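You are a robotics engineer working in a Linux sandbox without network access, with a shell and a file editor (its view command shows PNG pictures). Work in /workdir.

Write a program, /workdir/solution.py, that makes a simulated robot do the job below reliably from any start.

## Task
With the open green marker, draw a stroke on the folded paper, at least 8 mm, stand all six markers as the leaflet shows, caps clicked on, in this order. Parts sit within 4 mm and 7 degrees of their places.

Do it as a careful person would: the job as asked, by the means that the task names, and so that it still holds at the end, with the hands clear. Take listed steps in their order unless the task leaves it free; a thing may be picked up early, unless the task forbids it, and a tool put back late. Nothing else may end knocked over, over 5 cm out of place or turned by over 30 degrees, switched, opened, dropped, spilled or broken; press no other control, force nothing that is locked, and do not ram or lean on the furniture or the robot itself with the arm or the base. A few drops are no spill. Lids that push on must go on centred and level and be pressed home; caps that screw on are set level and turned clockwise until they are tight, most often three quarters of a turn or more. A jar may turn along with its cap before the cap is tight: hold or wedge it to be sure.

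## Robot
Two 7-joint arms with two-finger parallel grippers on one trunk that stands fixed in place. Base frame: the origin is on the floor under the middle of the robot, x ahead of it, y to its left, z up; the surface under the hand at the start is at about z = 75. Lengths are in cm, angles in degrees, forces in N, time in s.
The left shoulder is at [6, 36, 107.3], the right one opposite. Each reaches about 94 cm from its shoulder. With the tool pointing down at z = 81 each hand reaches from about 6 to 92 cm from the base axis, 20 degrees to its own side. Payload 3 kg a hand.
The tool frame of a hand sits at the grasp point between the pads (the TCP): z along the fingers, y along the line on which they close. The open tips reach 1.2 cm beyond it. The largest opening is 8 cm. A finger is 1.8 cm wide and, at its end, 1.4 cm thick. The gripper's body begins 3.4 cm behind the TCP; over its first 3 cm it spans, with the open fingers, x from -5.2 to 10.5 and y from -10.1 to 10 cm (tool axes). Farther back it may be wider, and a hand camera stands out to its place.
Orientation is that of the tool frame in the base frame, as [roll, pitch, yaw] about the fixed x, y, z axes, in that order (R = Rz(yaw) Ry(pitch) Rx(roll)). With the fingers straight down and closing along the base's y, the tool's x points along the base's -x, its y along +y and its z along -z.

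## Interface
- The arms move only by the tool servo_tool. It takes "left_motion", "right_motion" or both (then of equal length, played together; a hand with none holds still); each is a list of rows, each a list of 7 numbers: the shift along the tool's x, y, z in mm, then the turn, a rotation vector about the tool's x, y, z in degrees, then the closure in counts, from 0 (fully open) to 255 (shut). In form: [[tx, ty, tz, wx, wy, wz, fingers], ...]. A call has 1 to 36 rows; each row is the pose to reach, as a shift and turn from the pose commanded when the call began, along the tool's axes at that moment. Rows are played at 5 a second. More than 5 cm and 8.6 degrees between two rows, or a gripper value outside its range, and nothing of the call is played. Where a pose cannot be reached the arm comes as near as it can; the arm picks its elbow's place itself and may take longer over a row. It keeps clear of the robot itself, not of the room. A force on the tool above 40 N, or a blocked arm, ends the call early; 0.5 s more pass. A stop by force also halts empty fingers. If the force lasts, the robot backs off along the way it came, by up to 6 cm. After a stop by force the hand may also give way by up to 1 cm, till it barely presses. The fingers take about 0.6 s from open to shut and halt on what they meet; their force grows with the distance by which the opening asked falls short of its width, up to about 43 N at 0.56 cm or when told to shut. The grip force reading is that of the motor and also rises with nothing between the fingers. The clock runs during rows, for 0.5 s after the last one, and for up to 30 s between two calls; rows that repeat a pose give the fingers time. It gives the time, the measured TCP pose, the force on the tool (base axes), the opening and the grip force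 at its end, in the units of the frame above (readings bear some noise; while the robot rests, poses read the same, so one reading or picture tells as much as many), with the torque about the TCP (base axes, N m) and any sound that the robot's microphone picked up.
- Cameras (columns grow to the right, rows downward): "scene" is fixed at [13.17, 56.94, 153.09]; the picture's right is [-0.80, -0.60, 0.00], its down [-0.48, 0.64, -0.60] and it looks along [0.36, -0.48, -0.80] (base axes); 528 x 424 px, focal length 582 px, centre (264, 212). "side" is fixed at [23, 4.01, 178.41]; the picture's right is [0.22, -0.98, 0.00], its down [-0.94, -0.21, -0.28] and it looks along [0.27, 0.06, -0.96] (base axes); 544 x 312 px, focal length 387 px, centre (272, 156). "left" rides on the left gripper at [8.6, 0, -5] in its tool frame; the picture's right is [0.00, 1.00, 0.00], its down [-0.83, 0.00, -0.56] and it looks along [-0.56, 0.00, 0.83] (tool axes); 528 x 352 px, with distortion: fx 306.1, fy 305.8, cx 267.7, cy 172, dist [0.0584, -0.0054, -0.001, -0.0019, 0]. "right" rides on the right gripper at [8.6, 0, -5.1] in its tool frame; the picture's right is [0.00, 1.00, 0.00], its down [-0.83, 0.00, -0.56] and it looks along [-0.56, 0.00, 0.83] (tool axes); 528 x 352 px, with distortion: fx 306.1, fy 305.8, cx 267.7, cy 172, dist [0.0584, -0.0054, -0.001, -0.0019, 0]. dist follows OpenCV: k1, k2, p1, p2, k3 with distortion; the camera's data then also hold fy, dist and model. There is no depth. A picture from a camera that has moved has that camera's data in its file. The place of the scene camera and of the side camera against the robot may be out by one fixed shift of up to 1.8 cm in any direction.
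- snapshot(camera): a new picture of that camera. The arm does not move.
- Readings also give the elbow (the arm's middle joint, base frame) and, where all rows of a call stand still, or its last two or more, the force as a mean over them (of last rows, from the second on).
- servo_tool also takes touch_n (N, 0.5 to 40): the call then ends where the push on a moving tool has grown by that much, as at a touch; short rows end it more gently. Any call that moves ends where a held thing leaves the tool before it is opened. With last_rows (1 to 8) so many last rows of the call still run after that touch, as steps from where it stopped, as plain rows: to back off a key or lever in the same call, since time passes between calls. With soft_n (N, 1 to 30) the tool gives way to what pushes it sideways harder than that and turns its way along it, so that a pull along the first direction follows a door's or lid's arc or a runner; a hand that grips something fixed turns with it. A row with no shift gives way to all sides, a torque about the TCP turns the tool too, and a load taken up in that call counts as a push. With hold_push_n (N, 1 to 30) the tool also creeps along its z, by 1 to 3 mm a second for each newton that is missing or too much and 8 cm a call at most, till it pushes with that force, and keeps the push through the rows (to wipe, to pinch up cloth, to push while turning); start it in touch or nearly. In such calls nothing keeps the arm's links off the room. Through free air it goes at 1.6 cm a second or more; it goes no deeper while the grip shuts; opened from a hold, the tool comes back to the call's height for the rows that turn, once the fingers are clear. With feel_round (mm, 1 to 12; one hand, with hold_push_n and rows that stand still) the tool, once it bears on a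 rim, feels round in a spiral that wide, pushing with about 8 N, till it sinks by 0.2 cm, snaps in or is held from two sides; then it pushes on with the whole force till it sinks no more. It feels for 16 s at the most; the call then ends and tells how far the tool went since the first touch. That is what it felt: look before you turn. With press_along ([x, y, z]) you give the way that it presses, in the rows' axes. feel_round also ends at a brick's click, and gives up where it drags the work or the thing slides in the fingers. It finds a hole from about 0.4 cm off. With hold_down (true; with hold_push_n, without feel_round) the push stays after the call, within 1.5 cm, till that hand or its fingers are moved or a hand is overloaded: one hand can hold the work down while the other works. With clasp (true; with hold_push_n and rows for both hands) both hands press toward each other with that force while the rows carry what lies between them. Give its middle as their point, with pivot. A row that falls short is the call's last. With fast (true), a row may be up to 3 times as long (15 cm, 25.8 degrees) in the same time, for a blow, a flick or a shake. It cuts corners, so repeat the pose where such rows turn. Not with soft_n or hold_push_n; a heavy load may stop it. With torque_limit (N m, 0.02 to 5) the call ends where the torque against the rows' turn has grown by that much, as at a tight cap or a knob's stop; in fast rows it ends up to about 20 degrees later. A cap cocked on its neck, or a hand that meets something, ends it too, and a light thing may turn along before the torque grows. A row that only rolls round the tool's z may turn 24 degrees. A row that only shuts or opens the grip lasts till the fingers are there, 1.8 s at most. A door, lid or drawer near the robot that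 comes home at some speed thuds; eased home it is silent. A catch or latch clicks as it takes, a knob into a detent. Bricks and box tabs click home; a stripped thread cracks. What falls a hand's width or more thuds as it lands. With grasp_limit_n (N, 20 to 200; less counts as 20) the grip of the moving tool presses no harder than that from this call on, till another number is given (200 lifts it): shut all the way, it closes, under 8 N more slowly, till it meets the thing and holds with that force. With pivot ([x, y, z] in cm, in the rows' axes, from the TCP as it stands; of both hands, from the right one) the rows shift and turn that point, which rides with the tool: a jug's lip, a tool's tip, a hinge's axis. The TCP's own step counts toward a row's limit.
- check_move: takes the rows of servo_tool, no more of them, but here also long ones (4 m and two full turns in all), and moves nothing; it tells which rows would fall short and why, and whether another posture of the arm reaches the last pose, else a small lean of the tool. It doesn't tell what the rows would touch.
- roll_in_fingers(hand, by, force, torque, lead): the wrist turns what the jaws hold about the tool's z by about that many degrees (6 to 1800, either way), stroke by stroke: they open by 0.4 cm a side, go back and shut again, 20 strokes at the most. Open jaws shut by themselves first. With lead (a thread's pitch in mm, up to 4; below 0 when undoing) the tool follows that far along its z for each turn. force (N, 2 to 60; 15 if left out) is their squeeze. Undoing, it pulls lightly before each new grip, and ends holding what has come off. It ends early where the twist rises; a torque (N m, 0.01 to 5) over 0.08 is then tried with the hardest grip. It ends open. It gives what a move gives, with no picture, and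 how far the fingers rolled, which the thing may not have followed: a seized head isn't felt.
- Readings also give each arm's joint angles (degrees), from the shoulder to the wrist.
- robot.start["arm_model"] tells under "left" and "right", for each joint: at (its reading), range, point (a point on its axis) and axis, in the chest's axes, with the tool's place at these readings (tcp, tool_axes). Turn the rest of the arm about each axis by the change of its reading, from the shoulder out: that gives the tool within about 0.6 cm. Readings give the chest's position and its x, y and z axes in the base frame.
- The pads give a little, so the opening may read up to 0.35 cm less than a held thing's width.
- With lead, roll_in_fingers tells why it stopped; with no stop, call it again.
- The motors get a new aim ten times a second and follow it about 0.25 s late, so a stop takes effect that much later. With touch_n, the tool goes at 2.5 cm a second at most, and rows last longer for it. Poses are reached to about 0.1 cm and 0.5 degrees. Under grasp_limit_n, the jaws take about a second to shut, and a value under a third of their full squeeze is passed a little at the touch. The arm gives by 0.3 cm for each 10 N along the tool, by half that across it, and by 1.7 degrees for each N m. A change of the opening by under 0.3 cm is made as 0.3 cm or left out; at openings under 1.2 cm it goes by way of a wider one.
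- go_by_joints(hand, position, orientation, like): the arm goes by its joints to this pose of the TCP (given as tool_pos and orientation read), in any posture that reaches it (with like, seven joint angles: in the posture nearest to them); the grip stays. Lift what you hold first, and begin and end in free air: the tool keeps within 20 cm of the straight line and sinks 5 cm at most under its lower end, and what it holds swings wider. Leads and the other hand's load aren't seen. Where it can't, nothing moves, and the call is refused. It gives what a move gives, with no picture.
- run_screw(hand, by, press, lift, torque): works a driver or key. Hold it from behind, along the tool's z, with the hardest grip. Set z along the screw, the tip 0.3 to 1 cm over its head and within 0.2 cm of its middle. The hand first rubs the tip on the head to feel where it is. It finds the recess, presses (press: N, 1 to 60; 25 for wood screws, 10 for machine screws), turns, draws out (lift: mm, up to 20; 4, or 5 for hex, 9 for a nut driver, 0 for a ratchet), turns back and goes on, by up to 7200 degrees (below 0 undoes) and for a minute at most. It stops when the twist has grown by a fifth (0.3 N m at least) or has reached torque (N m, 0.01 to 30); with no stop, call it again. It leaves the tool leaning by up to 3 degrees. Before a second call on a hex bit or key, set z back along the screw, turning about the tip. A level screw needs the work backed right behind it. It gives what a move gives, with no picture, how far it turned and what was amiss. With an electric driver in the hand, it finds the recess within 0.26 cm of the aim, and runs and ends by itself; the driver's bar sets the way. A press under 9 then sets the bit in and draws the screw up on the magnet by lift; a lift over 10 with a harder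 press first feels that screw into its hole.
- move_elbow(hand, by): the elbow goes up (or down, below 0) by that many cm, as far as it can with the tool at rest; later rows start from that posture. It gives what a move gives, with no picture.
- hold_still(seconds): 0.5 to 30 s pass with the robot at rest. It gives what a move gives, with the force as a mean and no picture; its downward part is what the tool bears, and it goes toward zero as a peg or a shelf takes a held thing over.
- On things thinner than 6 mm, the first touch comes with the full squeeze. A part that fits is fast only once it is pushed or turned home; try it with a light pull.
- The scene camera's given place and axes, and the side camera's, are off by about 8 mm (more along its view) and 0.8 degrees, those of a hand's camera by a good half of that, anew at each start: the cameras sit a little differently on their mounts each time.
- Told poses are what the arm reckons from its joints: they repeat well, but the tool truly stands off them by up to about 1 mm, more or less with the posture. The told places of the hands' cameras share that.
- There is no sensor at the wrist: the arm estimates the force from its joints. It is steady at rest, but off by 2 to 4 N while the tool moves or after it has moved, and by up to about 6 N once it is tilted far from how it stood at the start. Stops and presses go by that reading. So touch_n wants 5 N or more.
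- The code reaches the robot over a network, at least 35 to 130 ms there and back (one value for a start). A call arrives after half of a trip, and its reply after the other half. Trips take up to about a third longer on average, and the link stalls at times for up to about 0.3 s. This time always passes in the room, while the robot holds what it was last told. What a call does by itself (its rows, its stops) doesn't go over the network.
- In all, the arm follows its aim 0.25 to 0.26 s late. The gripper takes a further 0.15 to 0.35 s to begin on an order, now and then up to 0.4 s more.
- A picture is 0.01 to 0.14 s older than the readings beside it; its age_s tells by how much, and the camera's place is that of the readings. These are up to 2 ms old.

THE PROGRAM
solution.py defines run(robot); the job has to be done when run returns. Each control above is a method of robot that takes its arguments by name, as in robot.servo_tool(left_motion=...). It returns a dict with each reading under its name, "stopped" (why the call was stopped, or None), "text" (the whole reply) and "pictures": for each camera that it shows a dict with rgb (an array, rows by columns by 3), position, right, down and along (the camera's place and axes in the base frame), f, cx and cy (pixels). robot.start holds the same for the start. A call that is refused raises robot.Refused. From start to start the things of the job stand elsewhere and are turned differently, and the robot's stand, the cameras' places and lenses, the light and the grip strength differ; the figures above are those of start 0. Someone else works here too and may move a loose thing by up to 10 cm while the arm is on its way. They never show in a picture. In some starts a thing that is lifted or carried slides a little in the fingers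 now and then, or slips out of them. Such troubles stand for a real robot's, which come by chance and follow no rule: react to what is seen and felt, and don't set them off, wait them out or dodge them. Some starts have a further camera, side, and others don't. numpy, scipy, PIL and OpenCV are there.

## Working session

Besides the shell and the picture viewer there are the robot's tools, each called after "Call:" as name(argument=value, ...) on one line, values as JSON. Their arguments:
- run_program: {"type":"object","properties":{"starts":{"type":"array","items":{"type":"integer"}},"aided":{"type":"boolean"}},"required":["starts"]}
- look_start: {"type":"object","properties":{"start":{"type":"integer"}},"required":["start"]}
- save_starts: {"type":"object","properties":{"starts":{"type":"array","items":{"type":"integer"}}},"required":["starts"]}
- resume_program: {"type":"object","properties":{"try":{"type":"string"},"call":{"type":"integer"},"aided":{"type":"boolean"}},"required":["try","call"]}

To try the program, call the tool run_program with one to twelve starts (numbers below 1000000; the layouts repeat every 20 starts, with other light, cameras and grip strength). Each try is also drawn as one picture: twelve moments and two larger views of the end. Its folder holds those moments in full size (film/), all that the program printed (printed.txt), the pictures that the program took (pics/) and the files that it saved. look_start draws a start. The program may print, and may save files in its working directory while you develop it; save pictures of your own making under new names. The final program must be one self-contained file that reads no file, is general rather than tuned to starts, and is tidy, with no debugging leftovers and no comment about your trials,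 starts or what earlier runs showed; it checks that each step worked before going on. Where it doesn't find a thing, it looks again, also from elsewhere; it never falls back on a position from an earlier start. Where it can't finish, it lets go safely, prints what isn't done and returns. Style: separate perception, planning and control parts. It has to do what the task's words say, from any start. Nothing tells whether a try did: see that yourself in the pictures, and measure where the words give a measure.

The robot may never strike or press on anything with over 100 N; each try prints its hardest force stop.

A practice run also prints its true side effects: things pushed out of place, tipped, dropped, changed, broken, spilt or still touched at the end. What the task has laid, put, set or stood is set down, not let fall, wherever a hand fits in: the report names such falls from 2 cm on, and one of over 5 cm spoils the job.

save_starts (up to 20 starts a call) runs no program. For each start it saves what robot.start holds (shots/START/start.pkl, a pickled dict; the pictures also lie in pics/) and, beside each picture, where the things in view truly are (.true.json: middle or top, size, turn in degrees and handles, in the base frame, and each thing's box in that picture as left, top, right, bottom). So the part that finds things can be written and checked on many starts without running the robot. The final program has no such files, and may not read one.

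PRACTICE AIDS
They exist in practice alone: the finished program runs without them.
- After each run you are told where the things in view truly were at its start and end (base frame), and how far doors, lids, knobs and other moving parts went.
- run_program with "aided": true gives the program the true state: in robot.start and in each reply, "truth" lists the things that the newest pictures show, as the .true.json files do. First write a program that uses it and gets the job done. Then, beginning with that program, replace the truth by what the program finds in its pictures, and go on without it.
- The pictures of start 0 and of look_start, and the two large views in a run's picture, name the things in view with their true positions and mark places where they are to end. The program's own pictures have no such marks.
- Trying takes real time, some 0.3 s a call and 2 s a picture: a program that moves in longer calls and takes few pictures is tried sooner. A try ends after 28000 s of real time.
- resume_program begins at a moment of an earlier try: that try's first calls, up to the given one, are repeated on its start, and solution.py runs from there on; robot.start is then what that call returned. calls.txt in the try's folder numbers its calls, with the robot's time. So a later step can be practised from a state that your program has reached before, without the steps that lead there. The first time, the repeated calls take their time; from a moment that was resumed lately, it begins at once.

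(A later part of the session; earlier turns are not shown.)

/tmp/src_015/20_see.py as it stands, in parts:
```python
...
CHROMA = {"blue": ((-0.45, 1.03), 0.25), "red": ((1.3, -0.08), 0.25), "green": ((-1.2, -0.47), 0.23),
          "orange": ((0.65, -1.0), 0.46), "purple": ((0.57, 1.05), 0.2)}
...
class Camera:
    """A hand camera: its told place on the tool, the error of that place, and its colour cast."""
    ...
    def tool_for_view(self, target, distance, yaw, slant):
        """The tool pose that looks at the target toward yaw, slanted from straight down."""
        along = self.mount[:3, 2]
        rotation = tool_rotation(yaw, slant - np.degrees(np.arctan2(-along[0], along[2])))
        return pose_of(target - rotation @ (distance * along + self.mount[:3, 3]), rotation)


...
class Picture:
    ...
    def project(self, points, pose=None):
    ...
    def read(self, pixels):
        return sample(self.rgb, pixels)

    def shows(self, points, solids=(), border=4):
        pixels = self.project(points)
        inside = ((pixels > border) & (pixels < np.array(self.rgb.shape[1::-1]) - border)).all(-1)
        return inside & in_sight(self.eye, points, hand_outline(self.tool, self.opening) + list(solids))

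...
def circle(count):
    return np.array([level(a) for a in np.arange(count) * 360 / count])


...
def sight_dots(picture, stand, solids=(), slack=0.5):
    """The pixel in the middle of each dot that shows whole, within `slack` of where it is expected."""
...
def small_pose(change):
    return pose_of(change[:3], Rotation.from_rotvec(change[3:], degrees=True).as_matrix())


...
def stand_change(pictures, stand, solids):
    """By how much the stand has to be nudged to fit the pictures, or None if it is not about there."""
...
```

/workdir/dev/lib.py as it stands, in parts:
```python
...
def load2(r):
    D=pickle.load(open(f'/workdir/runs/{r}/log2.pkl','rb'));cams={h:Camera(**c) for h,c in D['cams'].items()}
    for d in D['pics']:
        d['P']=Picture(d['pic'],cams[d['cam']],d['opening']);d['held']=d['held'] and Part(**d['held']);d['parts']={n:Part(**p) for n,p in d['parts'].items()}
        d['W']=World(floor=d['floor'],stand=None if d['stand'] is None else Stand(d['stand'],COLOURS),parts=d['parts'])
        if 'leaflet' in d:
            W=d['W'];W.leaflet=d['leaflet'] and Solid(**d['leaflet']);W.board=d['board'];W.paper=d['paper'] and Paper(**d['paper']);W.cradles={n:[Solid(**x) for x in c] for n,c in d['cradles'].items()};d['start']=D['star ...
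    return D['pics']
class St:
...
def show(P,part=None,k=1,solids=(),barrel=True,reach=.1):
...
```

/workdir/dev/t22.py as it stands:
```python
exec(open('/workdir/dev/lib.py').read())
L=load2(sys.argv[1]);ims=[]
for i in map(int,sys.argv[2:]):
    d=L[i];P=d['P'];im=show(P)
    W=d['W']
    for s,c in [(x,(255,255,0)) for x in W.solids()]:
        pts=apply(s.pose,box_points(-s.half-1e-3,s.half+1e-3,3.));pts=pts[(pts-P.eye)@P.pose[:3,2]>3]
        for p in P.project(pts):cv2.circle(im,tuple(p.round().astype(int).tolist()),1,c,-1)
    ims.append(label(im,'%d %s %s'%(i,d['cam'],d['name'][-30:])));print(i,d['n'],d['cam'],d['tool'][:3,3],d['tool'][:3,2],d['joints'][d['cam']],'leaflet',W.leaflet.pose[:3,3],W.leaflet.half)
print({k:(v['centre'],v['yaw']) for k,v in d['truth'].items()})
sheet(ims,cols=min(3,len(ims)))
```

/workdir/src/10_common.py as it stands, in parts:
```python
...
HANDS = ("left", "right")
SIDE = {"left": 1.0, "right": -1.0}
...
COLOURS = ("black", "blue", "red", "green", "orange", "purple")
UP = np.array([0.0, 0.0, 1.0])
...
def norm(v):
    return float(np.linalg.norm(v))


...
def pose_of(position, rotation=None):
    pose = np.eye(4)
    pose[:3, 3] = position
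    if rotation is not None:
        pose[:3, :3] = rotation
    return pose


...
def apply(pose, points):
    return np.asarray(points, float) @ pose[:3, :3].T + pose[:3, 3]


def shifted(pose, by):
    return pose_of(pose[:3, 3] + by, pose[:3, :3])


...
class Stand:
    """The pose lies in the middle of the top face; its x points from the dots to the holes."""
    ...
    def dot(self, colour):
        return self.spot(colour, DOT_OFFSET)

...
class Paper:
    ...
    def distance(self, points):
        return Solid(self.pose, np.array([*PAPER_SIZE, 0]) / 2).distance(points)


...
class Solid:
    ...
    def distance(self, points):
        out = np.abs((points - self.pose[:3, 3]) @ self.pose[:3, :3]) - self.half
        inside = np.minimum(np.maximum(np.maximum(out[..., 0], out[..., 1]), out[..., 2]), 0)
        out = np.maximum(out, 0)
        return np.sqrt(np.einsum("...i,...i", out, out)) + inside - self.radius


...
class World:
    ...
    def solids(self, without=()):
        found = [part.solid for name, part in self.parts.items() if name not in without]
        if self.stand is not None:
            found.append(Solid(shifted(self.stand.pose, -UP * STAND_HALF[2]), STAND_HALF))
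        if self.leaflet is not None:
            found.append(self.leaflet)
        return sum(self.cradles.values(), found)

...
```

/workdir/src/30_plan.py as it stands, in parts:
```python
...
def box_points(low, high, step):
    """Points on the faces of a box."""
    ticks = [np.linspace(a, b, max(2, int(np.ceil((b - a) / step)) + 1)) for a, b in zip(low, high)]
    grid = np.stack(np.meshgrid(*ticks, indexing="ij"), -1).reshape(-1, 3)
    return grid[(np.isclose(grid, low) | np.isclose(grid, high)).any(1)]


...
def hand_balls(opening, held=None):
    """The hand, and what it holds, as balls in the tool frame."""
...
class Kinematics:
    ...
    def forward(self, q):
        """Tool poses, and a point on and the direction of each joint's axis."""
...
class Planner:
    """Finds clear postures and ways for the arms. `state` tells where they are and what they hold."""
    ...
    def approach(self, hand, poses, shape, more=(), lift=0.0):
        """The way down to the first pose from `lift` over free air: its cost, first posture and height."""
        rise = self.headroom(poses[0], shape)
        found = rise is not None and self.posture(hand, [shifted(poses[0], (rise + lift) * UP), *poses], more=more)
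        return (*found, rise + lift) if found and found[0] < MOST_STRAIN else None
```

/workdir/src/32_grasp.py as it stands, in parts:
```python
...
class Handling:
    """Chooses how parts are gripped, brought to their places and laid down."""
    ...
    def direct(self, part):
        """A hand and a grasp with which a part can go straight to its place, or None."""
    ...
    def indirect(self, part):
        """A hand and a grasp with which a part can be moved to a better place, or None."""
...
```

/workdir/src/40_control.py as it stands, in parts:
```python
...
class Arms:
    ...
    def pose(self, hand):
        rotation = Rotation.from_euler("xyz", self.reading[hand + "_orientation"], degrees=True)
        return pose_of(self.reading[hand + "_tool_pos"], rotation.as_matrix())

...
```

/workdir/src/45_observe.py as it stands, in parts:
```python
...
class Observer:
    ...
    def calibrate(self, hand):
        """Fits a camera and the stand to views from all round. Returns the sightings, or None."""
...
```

```bash
cd /workdir; sed -i "s/v\['yaw'\]/v.get('yaw')/" dev/t22.py; python3 dev/t22.py 019_start63 1 179 180 218 | tail -1 | cut -c1-1500; ls runs/019_start63/film | head -20
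```

```text
00_0s.png
01_74s.png
02_126s.png
03_254s.png
04_492s.png
05_752s.png
06_932s.png
07_1380s.png
08_1918s.png
09_2492s.png
10_2762s.png
11_3117s.pngTraceback (most recent call last):
  File "/workdir/dev/t22.py", line 9, in <module>
    ims.append(label(im,'%d %s %s'%(i,d['cam'],d['name'][-30:])));print(i,d['n'],d['cam'],d['tool'][:3,3],d['tool'][:3,2],d['joints'][d['cam']],'leaflet',W.leaflet.pose[:3,3],W.leaflet.half)
                                                                                                                                                          ^^^^^^^^^^^^^^
AttributeError: 'NoneType' object has no attribute 'pose'
```

View /tmp/a.png

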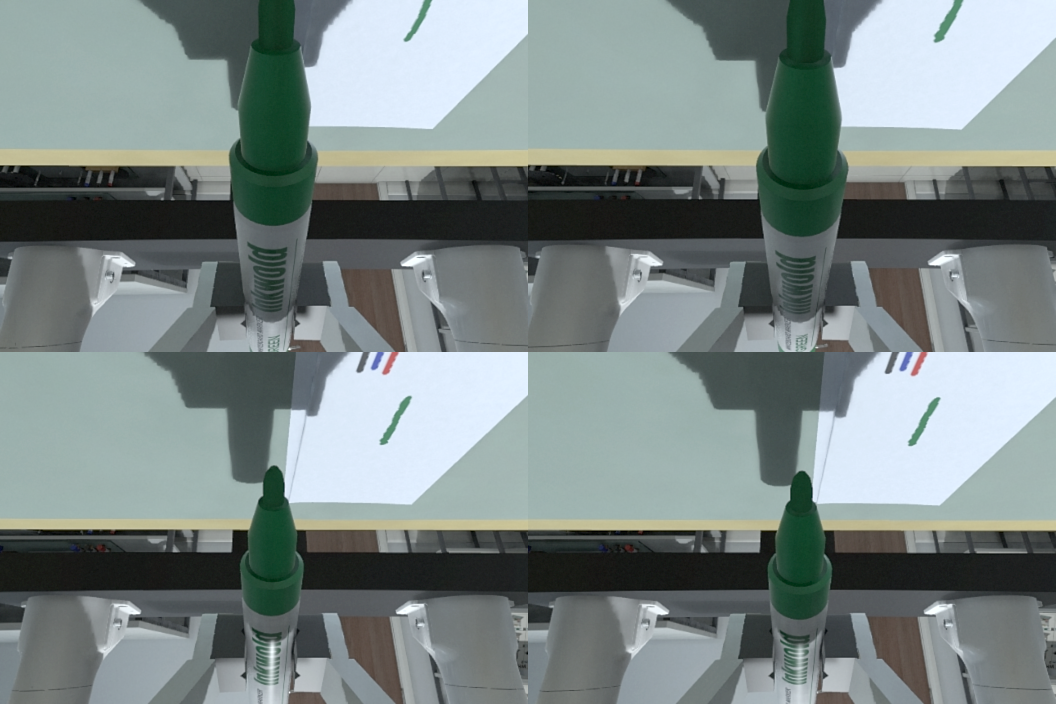

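```bash
cd /workdir; sed -i "s/,'leaflet',W.leaflet.pose\[:3,3\],W.leaflet.half//" dev/t22.py; python3 dev/t22.py 019_start63 1 180 218 | tail -1 | cut -c1-1500; cat src/24_flat.py
```

```text
{'open green marker': ([62.7, -15.5, 84.0], -101.0), 'folded paper': ([47.0, -13.9, 76.0], None), 'open black marker': ([63.3, -1.9, 84.0], -93.0), 'open blue marker': ([63.1, -6.5, 84.0], -92.0), 'open red marker': ([62.9, -11.0, 84.0], -92.0), 'open orange marker': ([62.5, -20.0, 84.0], -95.0), 'capped purple marker': ([62.2, -24.4, 84.3], -93.0), 'loose black cap': ([58.8, -34.3, 76.7], 14.0), 'loose blue cap': ([67.5, -21.8, 76.7], 87.0), 'loose red cap': ([65.9, 7.5, 76.7], 87.0), 'loose green cap': ([34.1, -26.3, 75.8], 90.0), 'loose orange cap': ([38.0, -71.2, 0.8], -12.0), 'trying board': ([54.0, -14.0, 76.3], -90.0), 'marker stand': ([62.2, -13.2, 78.0], -93.0), 'marker stand leaflet': ([86.4, 0.1, 88.3], -78.0), 'small whiteboard': ([73.5, 40.0, 75.4], -87.0), 'mesh pen cup': ([104.8, -48.0, 80.1], -90.0), 'left cabinet drawer': ([69.4, -92.4, 72.3], None), 'red-capped marker': ([103.2, -49.0, 81.8], 130.0), 'black-capped marker': ([104.8, -48.9, 81.6], 28.0), 'plus key': ([65.3, 64.2, 76.6], None), 'minus key': ([67.8, 64.4, 76.6], None), 'board eraser': ([93.0, 33.0, 76.5], -82.0)}


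# ---- The paper, the stroke and the leaflet ----

def top_view(picture, frame, xs, ys):
    """A grid of places in a frame's x-y plane, and the picture's colours there."""
    spots = apply(frame, np.stack(np.meshgrid(xs, ys, [0.0], indexing="ij"), -1)[:, :, 0])
    return spots, sample(cv2.GaussianBlur(picture.rgb, (0, 0), 0.8), picture.project(spots))


def paleness(picture, rgb):
    """About 0 for white and grey in any light, less for the greenish board and the yellowish table."""
    return (chroma_of(rgb) - picture.camera.cast).mean(-1)


def spot_paper(picture, floor, solids):
    pitch = 0.2
    ticks = np.arange(-26, 26, pitch)
    spots, rgb = top_view(picture, pose_of(picture.on_level(picture.middle, floor)[0]), ticks, ticks)
    pale, seen = paleness(picture, cv2.GaussianBlur(rgb, (0, 0), 1.5)), picture.shows(spots, solids)
    board = np.median(pale[seen])
    for margin in (0.045, 0.03, 0.06, 0.075):
        mask = cv2.medianBlur((seen & (pale > board + margin)).astype(np.uint8), 5)
        mask = cv2.morphologyEx(mask, cv2.MORPH_OPEN, disc(9))
        for contour in cv2.findContours(mask, cv2.RETR_EXTERNAL, cv2.CHAIN_APPROX_NONE)[0]:
            rim = spots[contour[:, 0, 1], contour[:, 0, 0], :2].astype(np.float32)
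            middle, sides, yaw = cv2.minAreaRect(rim)
            if np.allclose(sorted(sides)[::-1], PAPER_SIZE, rtol=0.2) and cv2.contourArea(rim) > 0.8 * np.prod(sides):
                inside = cv2.fillPoly(np.zeros_like(mask), [contour], 1) > 0
                pose = pose_of([*middle, floor], turn(UP, yaw if sides[0] > sides[1] else yaw + 90))
                return Paper(pose, float(board + np.median(pale[inside])) / 2)
    return None


def is_paper(picture, paper, spot, solids):
    """Whether what shows round a spot looks like the paper on all sides."""
    ticks = np.linspace(-2.2, 2.2, 30)
    spots, rgb = top_view(picture, pose_of(spot, paper.pose[:3, :3]), ticks, ticks)
    seen = picture.shows(spots, solids)
    thirds = itertools.product(np.split(np.arange(30), 3), repeat=2)
    patches = [rgb[np.ix_(*part)][seen[np.ix_(*part)]] for part in thirds]
    votes = [paleness(picture, patch.mean(0)) > paper.paleness for patch in patches if len(patch) > 25]
    return len(votes) >= 3 and np.mean(votes) > 0.8


def stroke_length(picture, spot, colour, solids):
    """The length of the longest thin mark of that colour near a spot on the paper."""
    pitch = 0.04
    ticks = np.arange(-2.5, 2.5, pitch)
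    spots, rgb = top_view(picture, pose_of(spot), ticks, ticks)
    seen = picture.shows(spots, solids)
    if not seen.any():
        return 0.0
    tint = chroma_of(rgb) - np.median(chroma_of(rgb[seen]), axis=0)
    inked = seen & (tint @ unit(CHROMA[colour][0]) > np.maximum(0.2, 0.7 * np.linalg.norm(tint, axis=-1)))
    contours = cv2.findContours(inked.astype(np.uint8), cv2.RETR_EXTERNAL, cv2.CHAIN_APPROX_NONE)[0]
    sizes = [pitch * np.sort(cv2.minAreaRect(contour)[1]) for contour in contours]
    return max((length - width for width, length in sizes if 0.05 < width < 0.8), default=0.0)


def leaflet_room(foot, width):
    """The room taken by a leaflet that leans back from a lower edge along the pose's y."""
    return Solid(foot @ pose_of([0, 0, 0], turn([0, 1, 0], LEAFLET_LEAN)) @ pose_of([9.5, 0, 14]),
                 np.array([10, width / 2, 16.5]))


def spot_leaflet(picture, stand):
    """Finds the leaflet by its lower edge, where the yellowish table ends behind the stand."""
    pitch, best, found = 0.5, 0.3, None
    xs, ys = np.arange(6, 36, pitch), np.arange(-42, 42, pitch)
    for yaw in np.arange(-30, 31, 1.0):
        frame = stand.pose @ pose_of([0, 0, -2 * STAND_HALF[2] - BOARD_THICKNESS], turn(UP, yaw))
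        spots, rgb = top_view(picture, frame, xs, ys)
        blue, seen = chroma_of(rgb)[..., 1], picture.shows(spots)
        edge = np.where(seen[2:] & seen[:-2], 1.3 * ramp(blue[2:] - blue[:-2], 0.03, 0.13) - 0.3, 0)
        score = uniform_filter1d(edge, int(LEAFLET_WIDTH / pitch), axis=1, mode="constant")
        i, j = np.unravel_index(score.argmax(), score.shape)
        if score[i, j] > best:
            best, found = score[i, j], leaflet_room(frame @ pose_of([xs[i + 1], ys[j], 0]), LEAFLET_WIDTH + 6)
    return found
```

View /tmp/a.png

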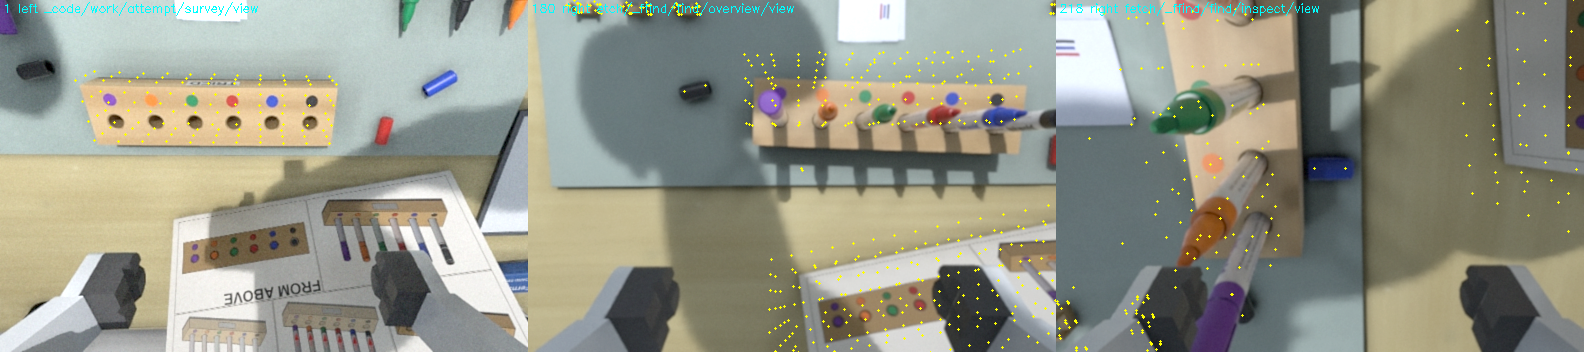

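```bash
cd /workdir; cat > /tmp/q.py <<'E'
exec(open('/workdir/dev/lib.py').read())
L=load2('019_start63')
for i in range(160,193):
    d=L[i];print(i,d['n'],d['cam'],d['name'][-22:],d['tool'][:3,3],d['tool'][:3,2],d['joints']['right'].round(0),d['joints']['left'].round(0))
E
python3 /tmp/q.py; grep -n "135" runs/019_start63/calls.txt | head -5; awk '$2>1730 && $2<1748' runs/019_start63/calls.txt; awk '$1>=888 && $1<=932' runs/019_start63/debug.txt | cut -c1-200
```

```text
160 874 right ind/find/overview/view [ 69.85 -14.09 104.22] [-0.49 -0.   -0.87] [ 13.  58.   9.  31.   2. 119.  20.] [  0. -42. -13. 154.  -9.  67.  -6.]
161 879 left ind/find/overview/view [ 46.68   5.83 104.2 ] [-0.49  0.   -0.87] [ -3. -41. -10. 154.  -7.  67.  -8.] [ 20.  10.  11. 109.  13.  87.  28.]
162 882 left ind/find/overview/view [ 67.56  10.02 104.11] [-0.49 -0.   -0.87] [ -3. -41. -10. 154.  -7.  67.  -8.] [ 16.  50.   7.  45.   6. 112.  23.]
163 885 left ind/find/overview/view [ 57.55  11.88 104.14] [-0.49  0.   -0.87] [ -3. -41. -10. 154.  -7.  67.  -8.] [15. 23.  7. 90.  8. 94. 21.]
164 888 left ind/find/overview/view [ 57.37  30.76 104.14] [-0.49  0.   -0.87] [ -3. -41. -10. 154.  -7.  67.  -8.] [  4.  14.   0. 102.   2.  93.   4.]
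165 891 left ind/find/overview/view [ 57.6   12.02 104.11] [-0.49  0.   -0.87] [ -3. -41. -10. 154.  -7.  67.  -8.] [15. 23.  8. 90.  8. 94. 21.]
166 895 right ind/find/overview/view [ 58.22 -40.24 104.22] [-0.49  0.   -0.87] [  1.  16.  -6. 100.  -1.  94.  -5.] [ -5. -41.  -8. 154.  -6.  66.  -9.]
167 898 right ind/find/overview/view [ 53.83 -14.32 104.22] [-0.49  0.   -0.87] [ 16.  14.   6. 102.   9.  91.  19.] [ -5. -41.  -8. 154.  -6.  66.  -9.]
168 901 right find/find/inspect/view [ 66.15 -11.54  94.94] [ 0.2  -0.79 -0.58] [ 30.  38.   7.  88. -53.  86. -48.] [ -5. -41.  -8. 154.  -6.  66.  -9.]
169 904 right find/find/inspect/view [ 67.56 -25.37  97.87] [-0.1  -0.23 -0.97] [  8.  23.   5.  99. -14.  67. -44.] [ -5. -41.  -8. 154.  -6.  66.  -9.]
170 907 right ind/find/overview/view [ 69.84 -14.08 104.2 ] [-0.49  0.   -0.87] [ 13.  60.   9.  28.   2. 121.  20.] [ -5. -41.  -8. 154.  -6.  66.  -9.]
171 912 left ind/find/overview/view [ 46.68   5.87 104.09] [-0.49  0.   -0.87] [ -6. -41.  -7. 154.  -5.  67. -10.] [ 18.  10.  13. 109.  13.  87.  28.]
172 916 right ind/find/overview/view [ 47.15 -34.4  104.23] [-0.49 -0.   -0.87] [  0.  -3.   1. 124.   1.  88.   2.] [ -7. -40.  -6. 154.  -4.  66. -10.]
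173 920 left ind/find/overview/view [ 67.62  10.06 104.12] [-0.48  0.   -0.87] [ -6. -41.  -7. 154.  -5.  66. -10.] [ 16.  50.   8.  46.   5. 112.  23.]
174 924 right ind/find/overview/view [ 68.18 -38.15 104.2 ] [-0.49  0.   -0.87] [ -0.  36.  -2.  68.   0. 105.  -2.] [ -3. -41. -10. 154.  -7.  66.  -8.]
175 928 left ind/find/overview/view [ 57.33  30.92 104.14] [-0.49  0.   -0.87] [ -6. -41.  -7. 154.  -5.  66.  -9.] [  5.  14.  -1. 102.   2.  93.   4.]
176 932 right ind/find/overview/view [ 58.5  -59.21 104.18] [-0.49  0.   -0.87] [-15.  24.  -7.  88.  -8.  95. -20.] [ -6. -41.  -8. 154.  -5.  66.  -9.]
177 936 left ind/find/overview/view [ 57.62  11.92 104.11] [-0.48 -0.   -0.87] [ -7. -41.  -6. 154.  -4.  66. -10.] [12. 23. 11. 90.  7. 94. 22.]
178 940 right ind/find/overview/view [ 58.21 -40.26 104.24] [-0.48  0.   -0.88] [ -3.  16.  -1. 100.  -2.  94.  -3.] [ -6. -41.  -7. 154.  -5.  66.  -9.]
179 943 right ind/find/overview/view [ 53.87 -14.45 104.19] [-0.49 -0.   -0.87] [ 12.  15.  10. 102.   8.  91.  20.] [ -6. -41.  -7. 154.  -5.  66.  -9.]
180 948 right ind/find/overview/view [ 69.82 -22.15 104.96] [-0.49 -0.   -0.87] [  8.  46.   4.  51.   3. 112.  12.] [ -6. -41.  -7. 154.  -5.  66.  -9.]
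181 951 right ind/find/overview/view [ 69.88 -14.1  104.19] [-0.49  0.   -0.87] [ 14.  58.   6.  32.   4. 119.  20.] [ -6. -41.  -7. 154.  -5.  66.  -9.]
182 954 right ind/find/overview/view [ 68.19 -38.14 104.16] [-0.49 -0.   -0.87] [ -2.  36.   1.  68.  -1. 105.  -1.] [ -6. -41.  -7. 154.  -5.  66.  -9.]
183 957 right ind/find/overview/view [ 53.84 -14.27 104.17] [-0.49  0.   -0.87] [ 12.  15.  10. 102.   8.  91.  20.] [ -6. -41.  -7. 154.  -5.  66.  -9.]
184 962 right find/find/inspect/view [ 68.36 -28.77  83.73] [-0.07  0.81 -0.58] [-7. 42.  1. 99. 58. 69. 42.] [ -6. -41.  -7. 154.  -5.  66.  -9.]
185 965 right find/find/inspect/view [ 68.73 -23.03  86.58] [-0.17  0.17 -0.97] [ 7. 35.  2. 99. 12. 56. 47.] [ -6. -41.  -7. 154.  -5.  66.  -9.]
186 968 right ind/find/overview/view [ 58.22 -40.24 104.21] [-0.48 -0.   -0.87] [ -2.  16.  -2. 100.  -2.  94.  -4.] [ -6. -41.  -7. 154.  -5.  66.  -9.]
187 971 right ind/find/overview/view [ 47.16 -34.42 104.2 ] [-0.49  0.   -0.87] [  1.  -3.   1. 124.   1.  88.   1.] [ -6. -41.  -7. 154.  -5.  66.  -9.]
188 975 left ind/find/overview/view [ 67.7   10.05 104.12] [-0.49 -0.   -0.87] [ -6. -41.  -7. 154.  -5.  66.  -9.] [ 16.  50.   6.  44.   6. 113.  23.]
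189 978 left ind/find/overview/view [ 57.59  11.89 104.14] [-0.49  0.   -0.87] [ -6. -41.  -7. 154.  -5.  66.  -9.] [15. 23.  7. 90.  8. 95. 21.]
190 981 left ind/find/overview/view [ 46.66   5.75 104.18] [-0.49  0.   -0.87] [ -6. -41.  -7. 154.  -5.  66.  -9.] [ 20.  10.  11. 109.  13.  87.  28.]
191 985 right ind/find/overview/view [ 58.5  -59.27 104.16] [-0.49  0.   -0.87] [-14.  24.  -8.  88.  -7.  95. -21.] [ -3. -41. -10. 154.  -7.  67.  -8.]
192 989 left ind/find/overview/view [ 57.28  30.96 104.15] [-0.49 -0.   -0.87] [ -8. -41.  -5. 154.  -4.  66. -10.] [  5.  14.  -1. 102.   2.  93.   4.]
96:96 135.7 s hold_still
97:97 135.8 s snapshot
135:135 200.1 s servo_tool
649:649 1135.2 s go_by_joints
1135:1135 2175.8 s go_by_joints
922 1732.1 s go_by_joints
923 1733.2 s hold_still
924 1733.2 s snapshot
925 1735.7 s go_by_joints
926 1736.8 s hold_still
927 1736.8 s snapshot
928 1739.1 s go_by_joints
929 1741.2 s servo_tool
930 1743.1 s go_by_joints
931 1744.1 s hold_still
932 1744.2 s snapshot
933 1746.8 s go_by_joints
934 1747.8 s hold_still
935 1747.9 s snapshot
 888 1644.1 p164 SETBACK find the orange cap was not found
 888 1644.1 p164 > put_cap orange
 888 1644.1 p164 > find orange cap
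 904 1666.4 p169     fit_loose 0.23
 904 1666.4 p169 inspect <orange cap [ 68.76 -22.42  76.63] [-0.903, 0.429, 0.004]> -> None None
 932 1719.4 p176 SETBACK find the orange cap was not found
 932 1719.4 p176 > put_cap orange
 932 1719.4 p176 > find orange cap
```

```bash
cd /workdir; grep -n "> take <green cap\|> make_room" runs/019_start63/debug.txt | cut -c1-220 | tail -9; grep -l "REFUSED" runs/01[0-9]*/debug.txt | while read f; do echo $f $(grep -c REFUSED $f); done; cat > /tmp/q.py <<'E'
exec(open('/workdir/dev/lib.py').read())
L=load2('019_start63');d=L[255];W=d['W'];pl=Planner(d['start'],W,St(d['joints']));H=Handling(pl)
p=W.parts['green cap'];print(p)
for ax in (1,-1):
    p=replace(p,axis=p.axis*ax);c=H.direct(p) or H.indirect(p)
    if c:
        h,g=c;w=pl.approach(h,[shifted(g.pose,4.2*UP),g.pose],hand_balls(g.opening));print(h,g.pose[:3],w)
        t,pts,ax=pl.arms[h].forward(w[1]);print(pts[0]);print(pl.arms[h].low,pl.arms[h].high)
E
python3 /tmp/q.py
```

```text
363: 762 1348.5 p139 > make_room <green cap [ 34.1  -26.33  75.83] [0.999, 0.035, 0.006]>
375: 788 1422.2 p144 > make_room <orange cap [ 60.9  -48.48  76.74] [0.888, -0.459, 0.005]>
384: 825 1519.0 p149 > make_room <orange cap [ 59.89 -51.65  76.71] [0.997, -0.074, 0.004]>
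415:1006 1829.8 p197 > make_room <blue cap [59.99 12.85 76.78] [-0.565, 0.825, -0.005]>
424:1033 1919.0 p202 > make_room <blue cap [57.75 15.47 76.79] [-0.634, 0.773, -0.006]>
562:1326 2453.8 p255 > take <green cap [ 34.09 -26.35  75.81] [0.999, 0.032, 0.001]> right G(<green cap [-0.05  0.    0.61] [0.996, 0.0, -0.087]> open 3.3 cost 1.1)
581:1358 2492.4 p260 > take <green cap [ 34.09 -26.34  75.81] [0.999, 0.036, 0.007]> right G(<green cap [0.05 0.   0.61] [0.996, -0.0, -0.094]> open 3.8 cost 1.9)
608:1409 2544.3 p265 > take <green cap [ 34.09 -26.35  75.81] [1.0, 0.027, 0.004]> right G(<green cap [0.05 0.   0.61] [0.996, 0.0, -0.091]> open 3.8 cost 2.6)
635:1457 2593.0 p270 > take <green cap [ 34.09 -26.36  75.8 ] [0.999, 0.035, 0.008]> right G(<green cap [0.05 0.   0.62] [0.995, 0.0, -0.097]> open 4.7 cost 3.1)
runs/010_start15/debug.txt 4
runs/013_start1255/debug.txt 1
runs/014_start29/debug.txt 1
runs/015_start33/debug.txt 4
runs/018_start33/debug.txt 10
runs/019_start63/debug.txt 72
runs/019_start75/debug.txt 4
Part(kind='cap', colour='green', centre=array([ 34.1 , -26.37,  75.76]), axis=array([1.  , 0.04, 0.  ]))
right [[  1.     0.04  -0.09  34.2 ]
 [  0.04  -1.    -0.   -26.37]
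 [ -0.09   0.    -1.    76.42]] (7.231214551483953, array([ -63.88,    7.81,   73.4 ,  169.17,  -27.06,   15.16, -146.02]), np.float64(0.0))
[[  6.   -36.02 107.31]
 [  6.   -36.02 107.31]
 [  7.89 -39.87 138.61]
 [ 16.01 -38.48 138.3 ]
 [ 28.94 -31.5  101.88]
 [ 28.94 -31.5  101.88]
 [ 35.08 -26.34  90.58]]
[-164.  -99. -164.    6. -164.  -33. -209.] [164.  99. 164. 174. 164. 179. 119.]
right [[ -1.    -0.04   0.09  34.  ]
 [ -0.04   1.     0.   -26.38]
 [ -0.09  -0.    -1.    76.42]] (4.4816820895076805, array([  40.47,   16.19,  -27.38,  147.35, -154.24,  -14.66, -192.67]), np.float64(0.0))
[[  6.   -36.02 107.31]
 [  6.   -36.02 107.31]
 [ 12.7  -30.31 137.66]
 [ 20.52 -28.62 135.61]
 [ 40.81 -28.03 101.99]
 [ 40.81 -28.03 101.99]
 [ 33.12 -26.41  90.58]]
[-164.  -99. -164.    6. -164.  -33. -209.] [164.  99. 164. 174. 164. 179. 119.]
```

```bash
cd /workdir; awk '$1>=828 && $1<=875' runs/019_start75/debug.txt | grep -v "hollow\|fit_" | cut -c1-220; awk '$1>=445 && $1<=465' runs/019_start75/debug.txt | grep -v "hollow\|fit_" | cut -c1-220;  python3 dev/t22.py 019_start75 90 91 167 | head -3 | cut -c1-150
```

```text
 830 1350.5 p161 standing True <red marker [53.51 -1.79 84.47] [-0.011, 0.002, 1.0]> (53.60 -1.80 84.00)
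 830 1350.5 p161 > put_cap black
 830 1350.5 p161 > find black cap
 848 1381.4 p166 inspect <black cap [ 43.21 -28.19  76.68] [-0.594, 0.804, 0.006]> -> <black cap [ 43.23 -28.15  76.73] [-0.587, 0.809, 0.007]> err [ 0.03 -0.05  0.03] tilt 89.6/90 yaw 126/-54.0
 848 1381.4 p166 > take <black cap [ 43.23 -28.15  76.73] [-0.587, 0.809, 0.007]> right G(<black cap [-0.1  -0.    0.58] [1.0, -0.0, -0.0]> open 3.3 cost 1.0)
 852 1387.6 p167 pre black cap [-0.    0.04  0.01] 0.87
 853 1390.1 p167   .. servo_tool stopped in row 10 (right hand): the force on the tool passed its limit at 43 N (the readings are from after the stop); the commanded pose is now the measured one
 853 1390.1 p167 SETBACK take the right hand met something on its way
 855 1393.5 p167 > put_cap black
 855 1393.5 p167 > find black cap
 872 1420.2 p172 inspect <black cap [ 43.22 -28.2   76.69] [-0.588, 0.809, 0.005]> -> <black cap [ 43.24 -28.15  76.74] [-0.588, 0.809, 0.006]> err [ 0.04 -0.05  0.04] tilt 89.7/90 yaw 126/-54.0
 872 1420.2 p172 > take <black cap [ 43.24 -28.15  76.74] [-0.588, 0.809, 0.006]> right G(<black cap [0.06 0.   0.65] [0.996, 0.0, -0.093]> open 3.8 cost 1.8)
 445  720.4 p89 SETBACK bring fault
 447  723.7 p89 > put_cap green
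 447  723.7 p89 > find green cap
 463  746.6 p92 inspect <green cap [ 68.71 -12.29  76.72] [-0.149, 0.989, -0.002]> -> <green cap [ 69.27 -12.02  75.7 ] [-0.173, 0.985, 0.006]> err [ 0.07 -0.02 -0.1 ] tilt 89.7/90 yaw 100/-80.0
 463  746.6 p92 > make_room <green cap [ 69.27 -12.02  75.7 ] [-0.173, 0.985, 0.006]>
 463  746.6 p92 SETBACK make_room there is no room to grip the green cap
 464  752.6 p92 > put_cap green
 464  752.6 p92 > find green cap
90 450 right [ 53.11 -24.16 104.05] [-0.49  0.   -0.87] [ 12.3   8.8  -0.7 109.5   5.8  90.4  10. ]
91 456 right [ 65.62 -12.6   85.26] [ 0.43  0.06 -0.9 ] [ -12.7   35.    31.2  116.5  -74.    18.6 -110.1]
167 852 right [ 43.16 -28.02  81.56] [-0.  0. -1.] [ 89.4  24.2 -65.5 154.5  57.8  26.4  25.3]
```

View /tmp/a.png

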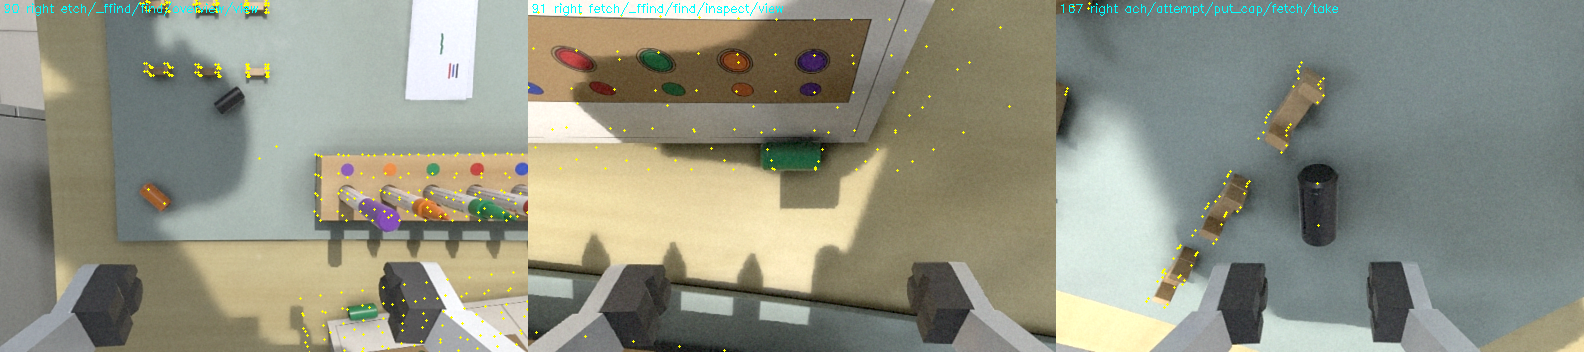

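```bash
cd /workdir; cat > /tmp/q.py <<'E'
exec(open('/workdir/dev/lib.py').read())
L=load2('019_start75');d=L[167];W=d['W'];pl=Planner(d['start'],W,St(d['joints']))
g=shifted(d['tool'],-4.2*UP);S=hand_balls(3.3);C=apply(g,S[:,:3])
for n,c in W.cradles.items():
    for s in c:
        e=s.distance(C)-S[:,3]
        if e.min()<1:print(n,s.pose[:3,3],s.half,e.min(),S[e.argmin()])
print({k:v['centre'] for k,v in L[40]['truth'].items() if 'marker' in k or 'crad' in k})
P=d['P'];im=show(P,k=2)
for p in P.project(C[S[:,2]>0.5]):cv2.circle(im,tuple((2*p).round().astype(int).tolist()),2,(255,0,0),-1)
for s in W.solids():
    for p in P.project(apply(s.pose,box_points(-s.half-1e-3,s.half+1e-3,3.))):cv2.circle(im,tuple((2*p).round().astype(int).tolist()),2,(255,255,0),-1)
Image.fromarray(im[100:,100:800]).save('/tmp/a.png')
E
python3 /tmp/q.py
```

```text
red marker [ 39.9  -30.58  76.31] [0.45 1.1  0.35] 0.3410688157591962 [ 0.   -3.05  1.1   0.  ]
red marker [ 39.9  -29.48  76.81] [0.45 0.15 0.85] 0.25001366697338967 [ 0.9  -3.05  0.1   0.  ]
{'open green marker': [53.6, -6.2, 84.0], 'open black marker': [37.4, 22.5, 77.5], 'open blue marker': [37.4, -36.0, 77.5], 'open red marker': [37.4, -30.5, 77.5], 'open orange marker': [37.4, 28.0, 77.5], 'capped purple marker': [37.7, -25.0, 77.5], 'marker stand leaflet': [77.0, 5.9, 88.3], 'marker stand': [53.0, -4.0, 78.0]}
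```

View /tmp/a.png

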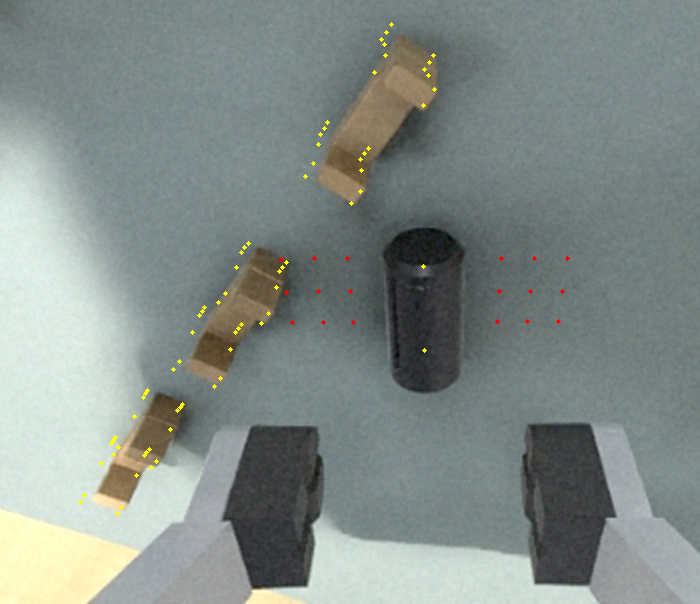

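```bash
cd /workdir; cp -r src /tmp/src_019; cat > dev/t23.py <<'E'
exec(open('/workdir/dev/lib.py').read())
import os
for r in sum([sorted(glob.glob(f'/workdir/runs/{a}*')) for a in sys.argv[1:]],[]):
    L=load2(os.path.basename(r));out=[]
    for d in L:
        if 'overview' not in d['name']:continue
        W=d['W'];P=d['P'];hid=[p.solid for p in W.parts.values()]
        n=sum(P.shows(W.stand.dot(c)+1.2*circle(8),hid).all() for c in CHROMA)
        if n<2:continue
        ch=stand_change([P],W.stand,hid);k=len(sight_dots(P,W.stand,hid,.8))
        out.append('%d/%d:%s'%(k,n,'NONE' if ch is None else '%.2f'%norm(ch*[1,1,1,.15])))
    print(os.path.basename(r),' '.join(out))
E
python3 dev/t23.py 013 | cut -c1-200
```

```text
013_start1019 6/5:0.02 3/2:0.01 3/2:0.03 3/3:0.03 2/2:0.01 3/2:0.05 4/4:0.03
013_start1132 5/5:0.02 3/2:0.05 3/2:0.03 3/3:0.03 2/2:0.05 3/2:0.05 5/5:0.03
013_start120 6/5:0.24 3/2:0.44 3/2:0.47 3/3:0.11 3/3:0.09 2/2:0.09 4/3:0.33 3/2:0.38 3/2:0.37 2/2:0.18
013_start1255 5/4:0.05 3/2:0.03 3/2:0.02 3/3:0.05 3/3:0.07 3/2:0.04 4/3:0.01 4/4:0.06
013_start241 5/4:0.06 3/2:0.10 3/2:0.08 3/3:0.07 4/3:0.05 4/3:0.06 5/3:0.05
013_start362 6/5:0.04 3/2:0.06 3/2:0.07 3/3:0.06 2/2:0.09 4/3:0.03 5/5:0.05
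013_start488 5/5:0.03 3/2:0.03 3/2:0.04 3/3:0.08 3/3:0.05 3/3:0.05 2/2:0.03 3/2:0.03 4/3:0.05 5/5:0.07
013_start509 5/4:0.07 3/2:0.09 3/2:0.12 3/3:0.25 4/4:0.23 2/2:0.23 3/2:0.09 4/3:0.11 6/5:0.18 4/4:0.12
013_start630 6/5:0.02 3/2:0.03 3/2:0.02 3/3:0.08 3/3:0.07 4/3:0.01 5/5:0.06
013_start754 6/5:0.03 3/2:0.06 3/2:0.07 3/3:0.06 3/2:0.07 3/3:0.09 3/2:0.09 4/4:0.07
013_start876 5/4:0.04 3/2:0.05 3/2:0.06 3/3:0.12 3/3:0.06 3/2:0.01 4/3:0.03 5/5:0.07
013_start998 5/5:0.07 3/2:0.10 3/2:0.16 3/3:0.05 2/2:0.10 4/3:0.12 5/5:0.06
```

```bash
cd /workdir; cat > dev/t24.py <<'E'
exec(open('/workdir/dev/lib.py').read())
L=load2('019_start63');d=L[3];mount=d['P'].camera.mount;rng=np.random.default_rng(0)
base=[(26,-110,20,0),(25,-60,35,0),(24,0,45,0),(22,0,10,0),(25,50,25,0),(26,100,5,0),(26,170,-20,0),(28,180,-50,0)]
V={'base':base,'ends':base[:3]+base[4:]+[(22,0,10,10),(22,0,10,-10)],'ends2':base[:3]+base[4:]+[(24,0,10,13),(24,0,10,-13)],
   'ends4':[base[0],base[1],(24,0,45,10),(24,0,45,-10),base[4],base[5],(26,170,-20,10),(28,180,-50,-10),(22,0,10,10),(22,0,10,-10)]}
st=Stand(pose_of([60,0,80.1]),COLOURS)
for name,views in V.items():
    E=[];rng=np.random.default_rng(0)
    for k in range(40):
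        series=[]
        for hand in HANDS:
            cam=Camera(mount);fix=small_pose(np.r_[rng.normal(0,.3,3),rng.normal(0,.3,3)]);S=[]
            for dist,yaw,sl,y in [(42,0,20,0)]+views:
                tool=cam.tool_for_view(apply(st.pose,[-1,y,0]),dist,yaw*SIDE[hand],sl);told=tool@mount
                true=tool@small_pose(np.r_[rng.normal(0,.05,3),rng.normal(0,.08,3)])@mount@fix
                P=Picture({**d['pic'],'position':told[:3,3],'right':told[:3,0],'down':told[:3,1],'along':told[:3,2]},cam,8.)
                dots={c:P.project(st.dot(c),true)+rng.normal(0,.2,2) for c in COLOURS if P.shows(st.dot(c)+.7*circle(8)).all()}
                if len(dots)>=3:S.append((P,dots))
            series.append(S)
        f,s,e=calibrate(st,*series);E.append([*(s.pose[:3,3]-st.pose[:3,3]),s.yaw,e])
    print(name,[len(x[1]) for x in S],np.sqrt(np.mean(np.square(E),0)).round(3).tolist())
E
python3 dev/t24.py
```

```text
base [6, 6, 6, 6, 6, 6, 6, 6, 6] [0.017, 0.012, 0.036, 0.189, 0.054]
ends [6, 6, 6, 6, 6, 6, 6, 6, 5, 5] [0.018, 0.014, 0.036, 0.151, 0.053]
ends2 [6, 6, 6, 6, 6, 6, 6, 6, 4, 4] [0.019, 0.013, 0.039, 0.134, 0.054]
ends4 [6, 6, 6, 5, 5, 6, 6, 5, 6, 5, 5] [0.019, 0.013, 0.037, 0.097, 0.055]
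```

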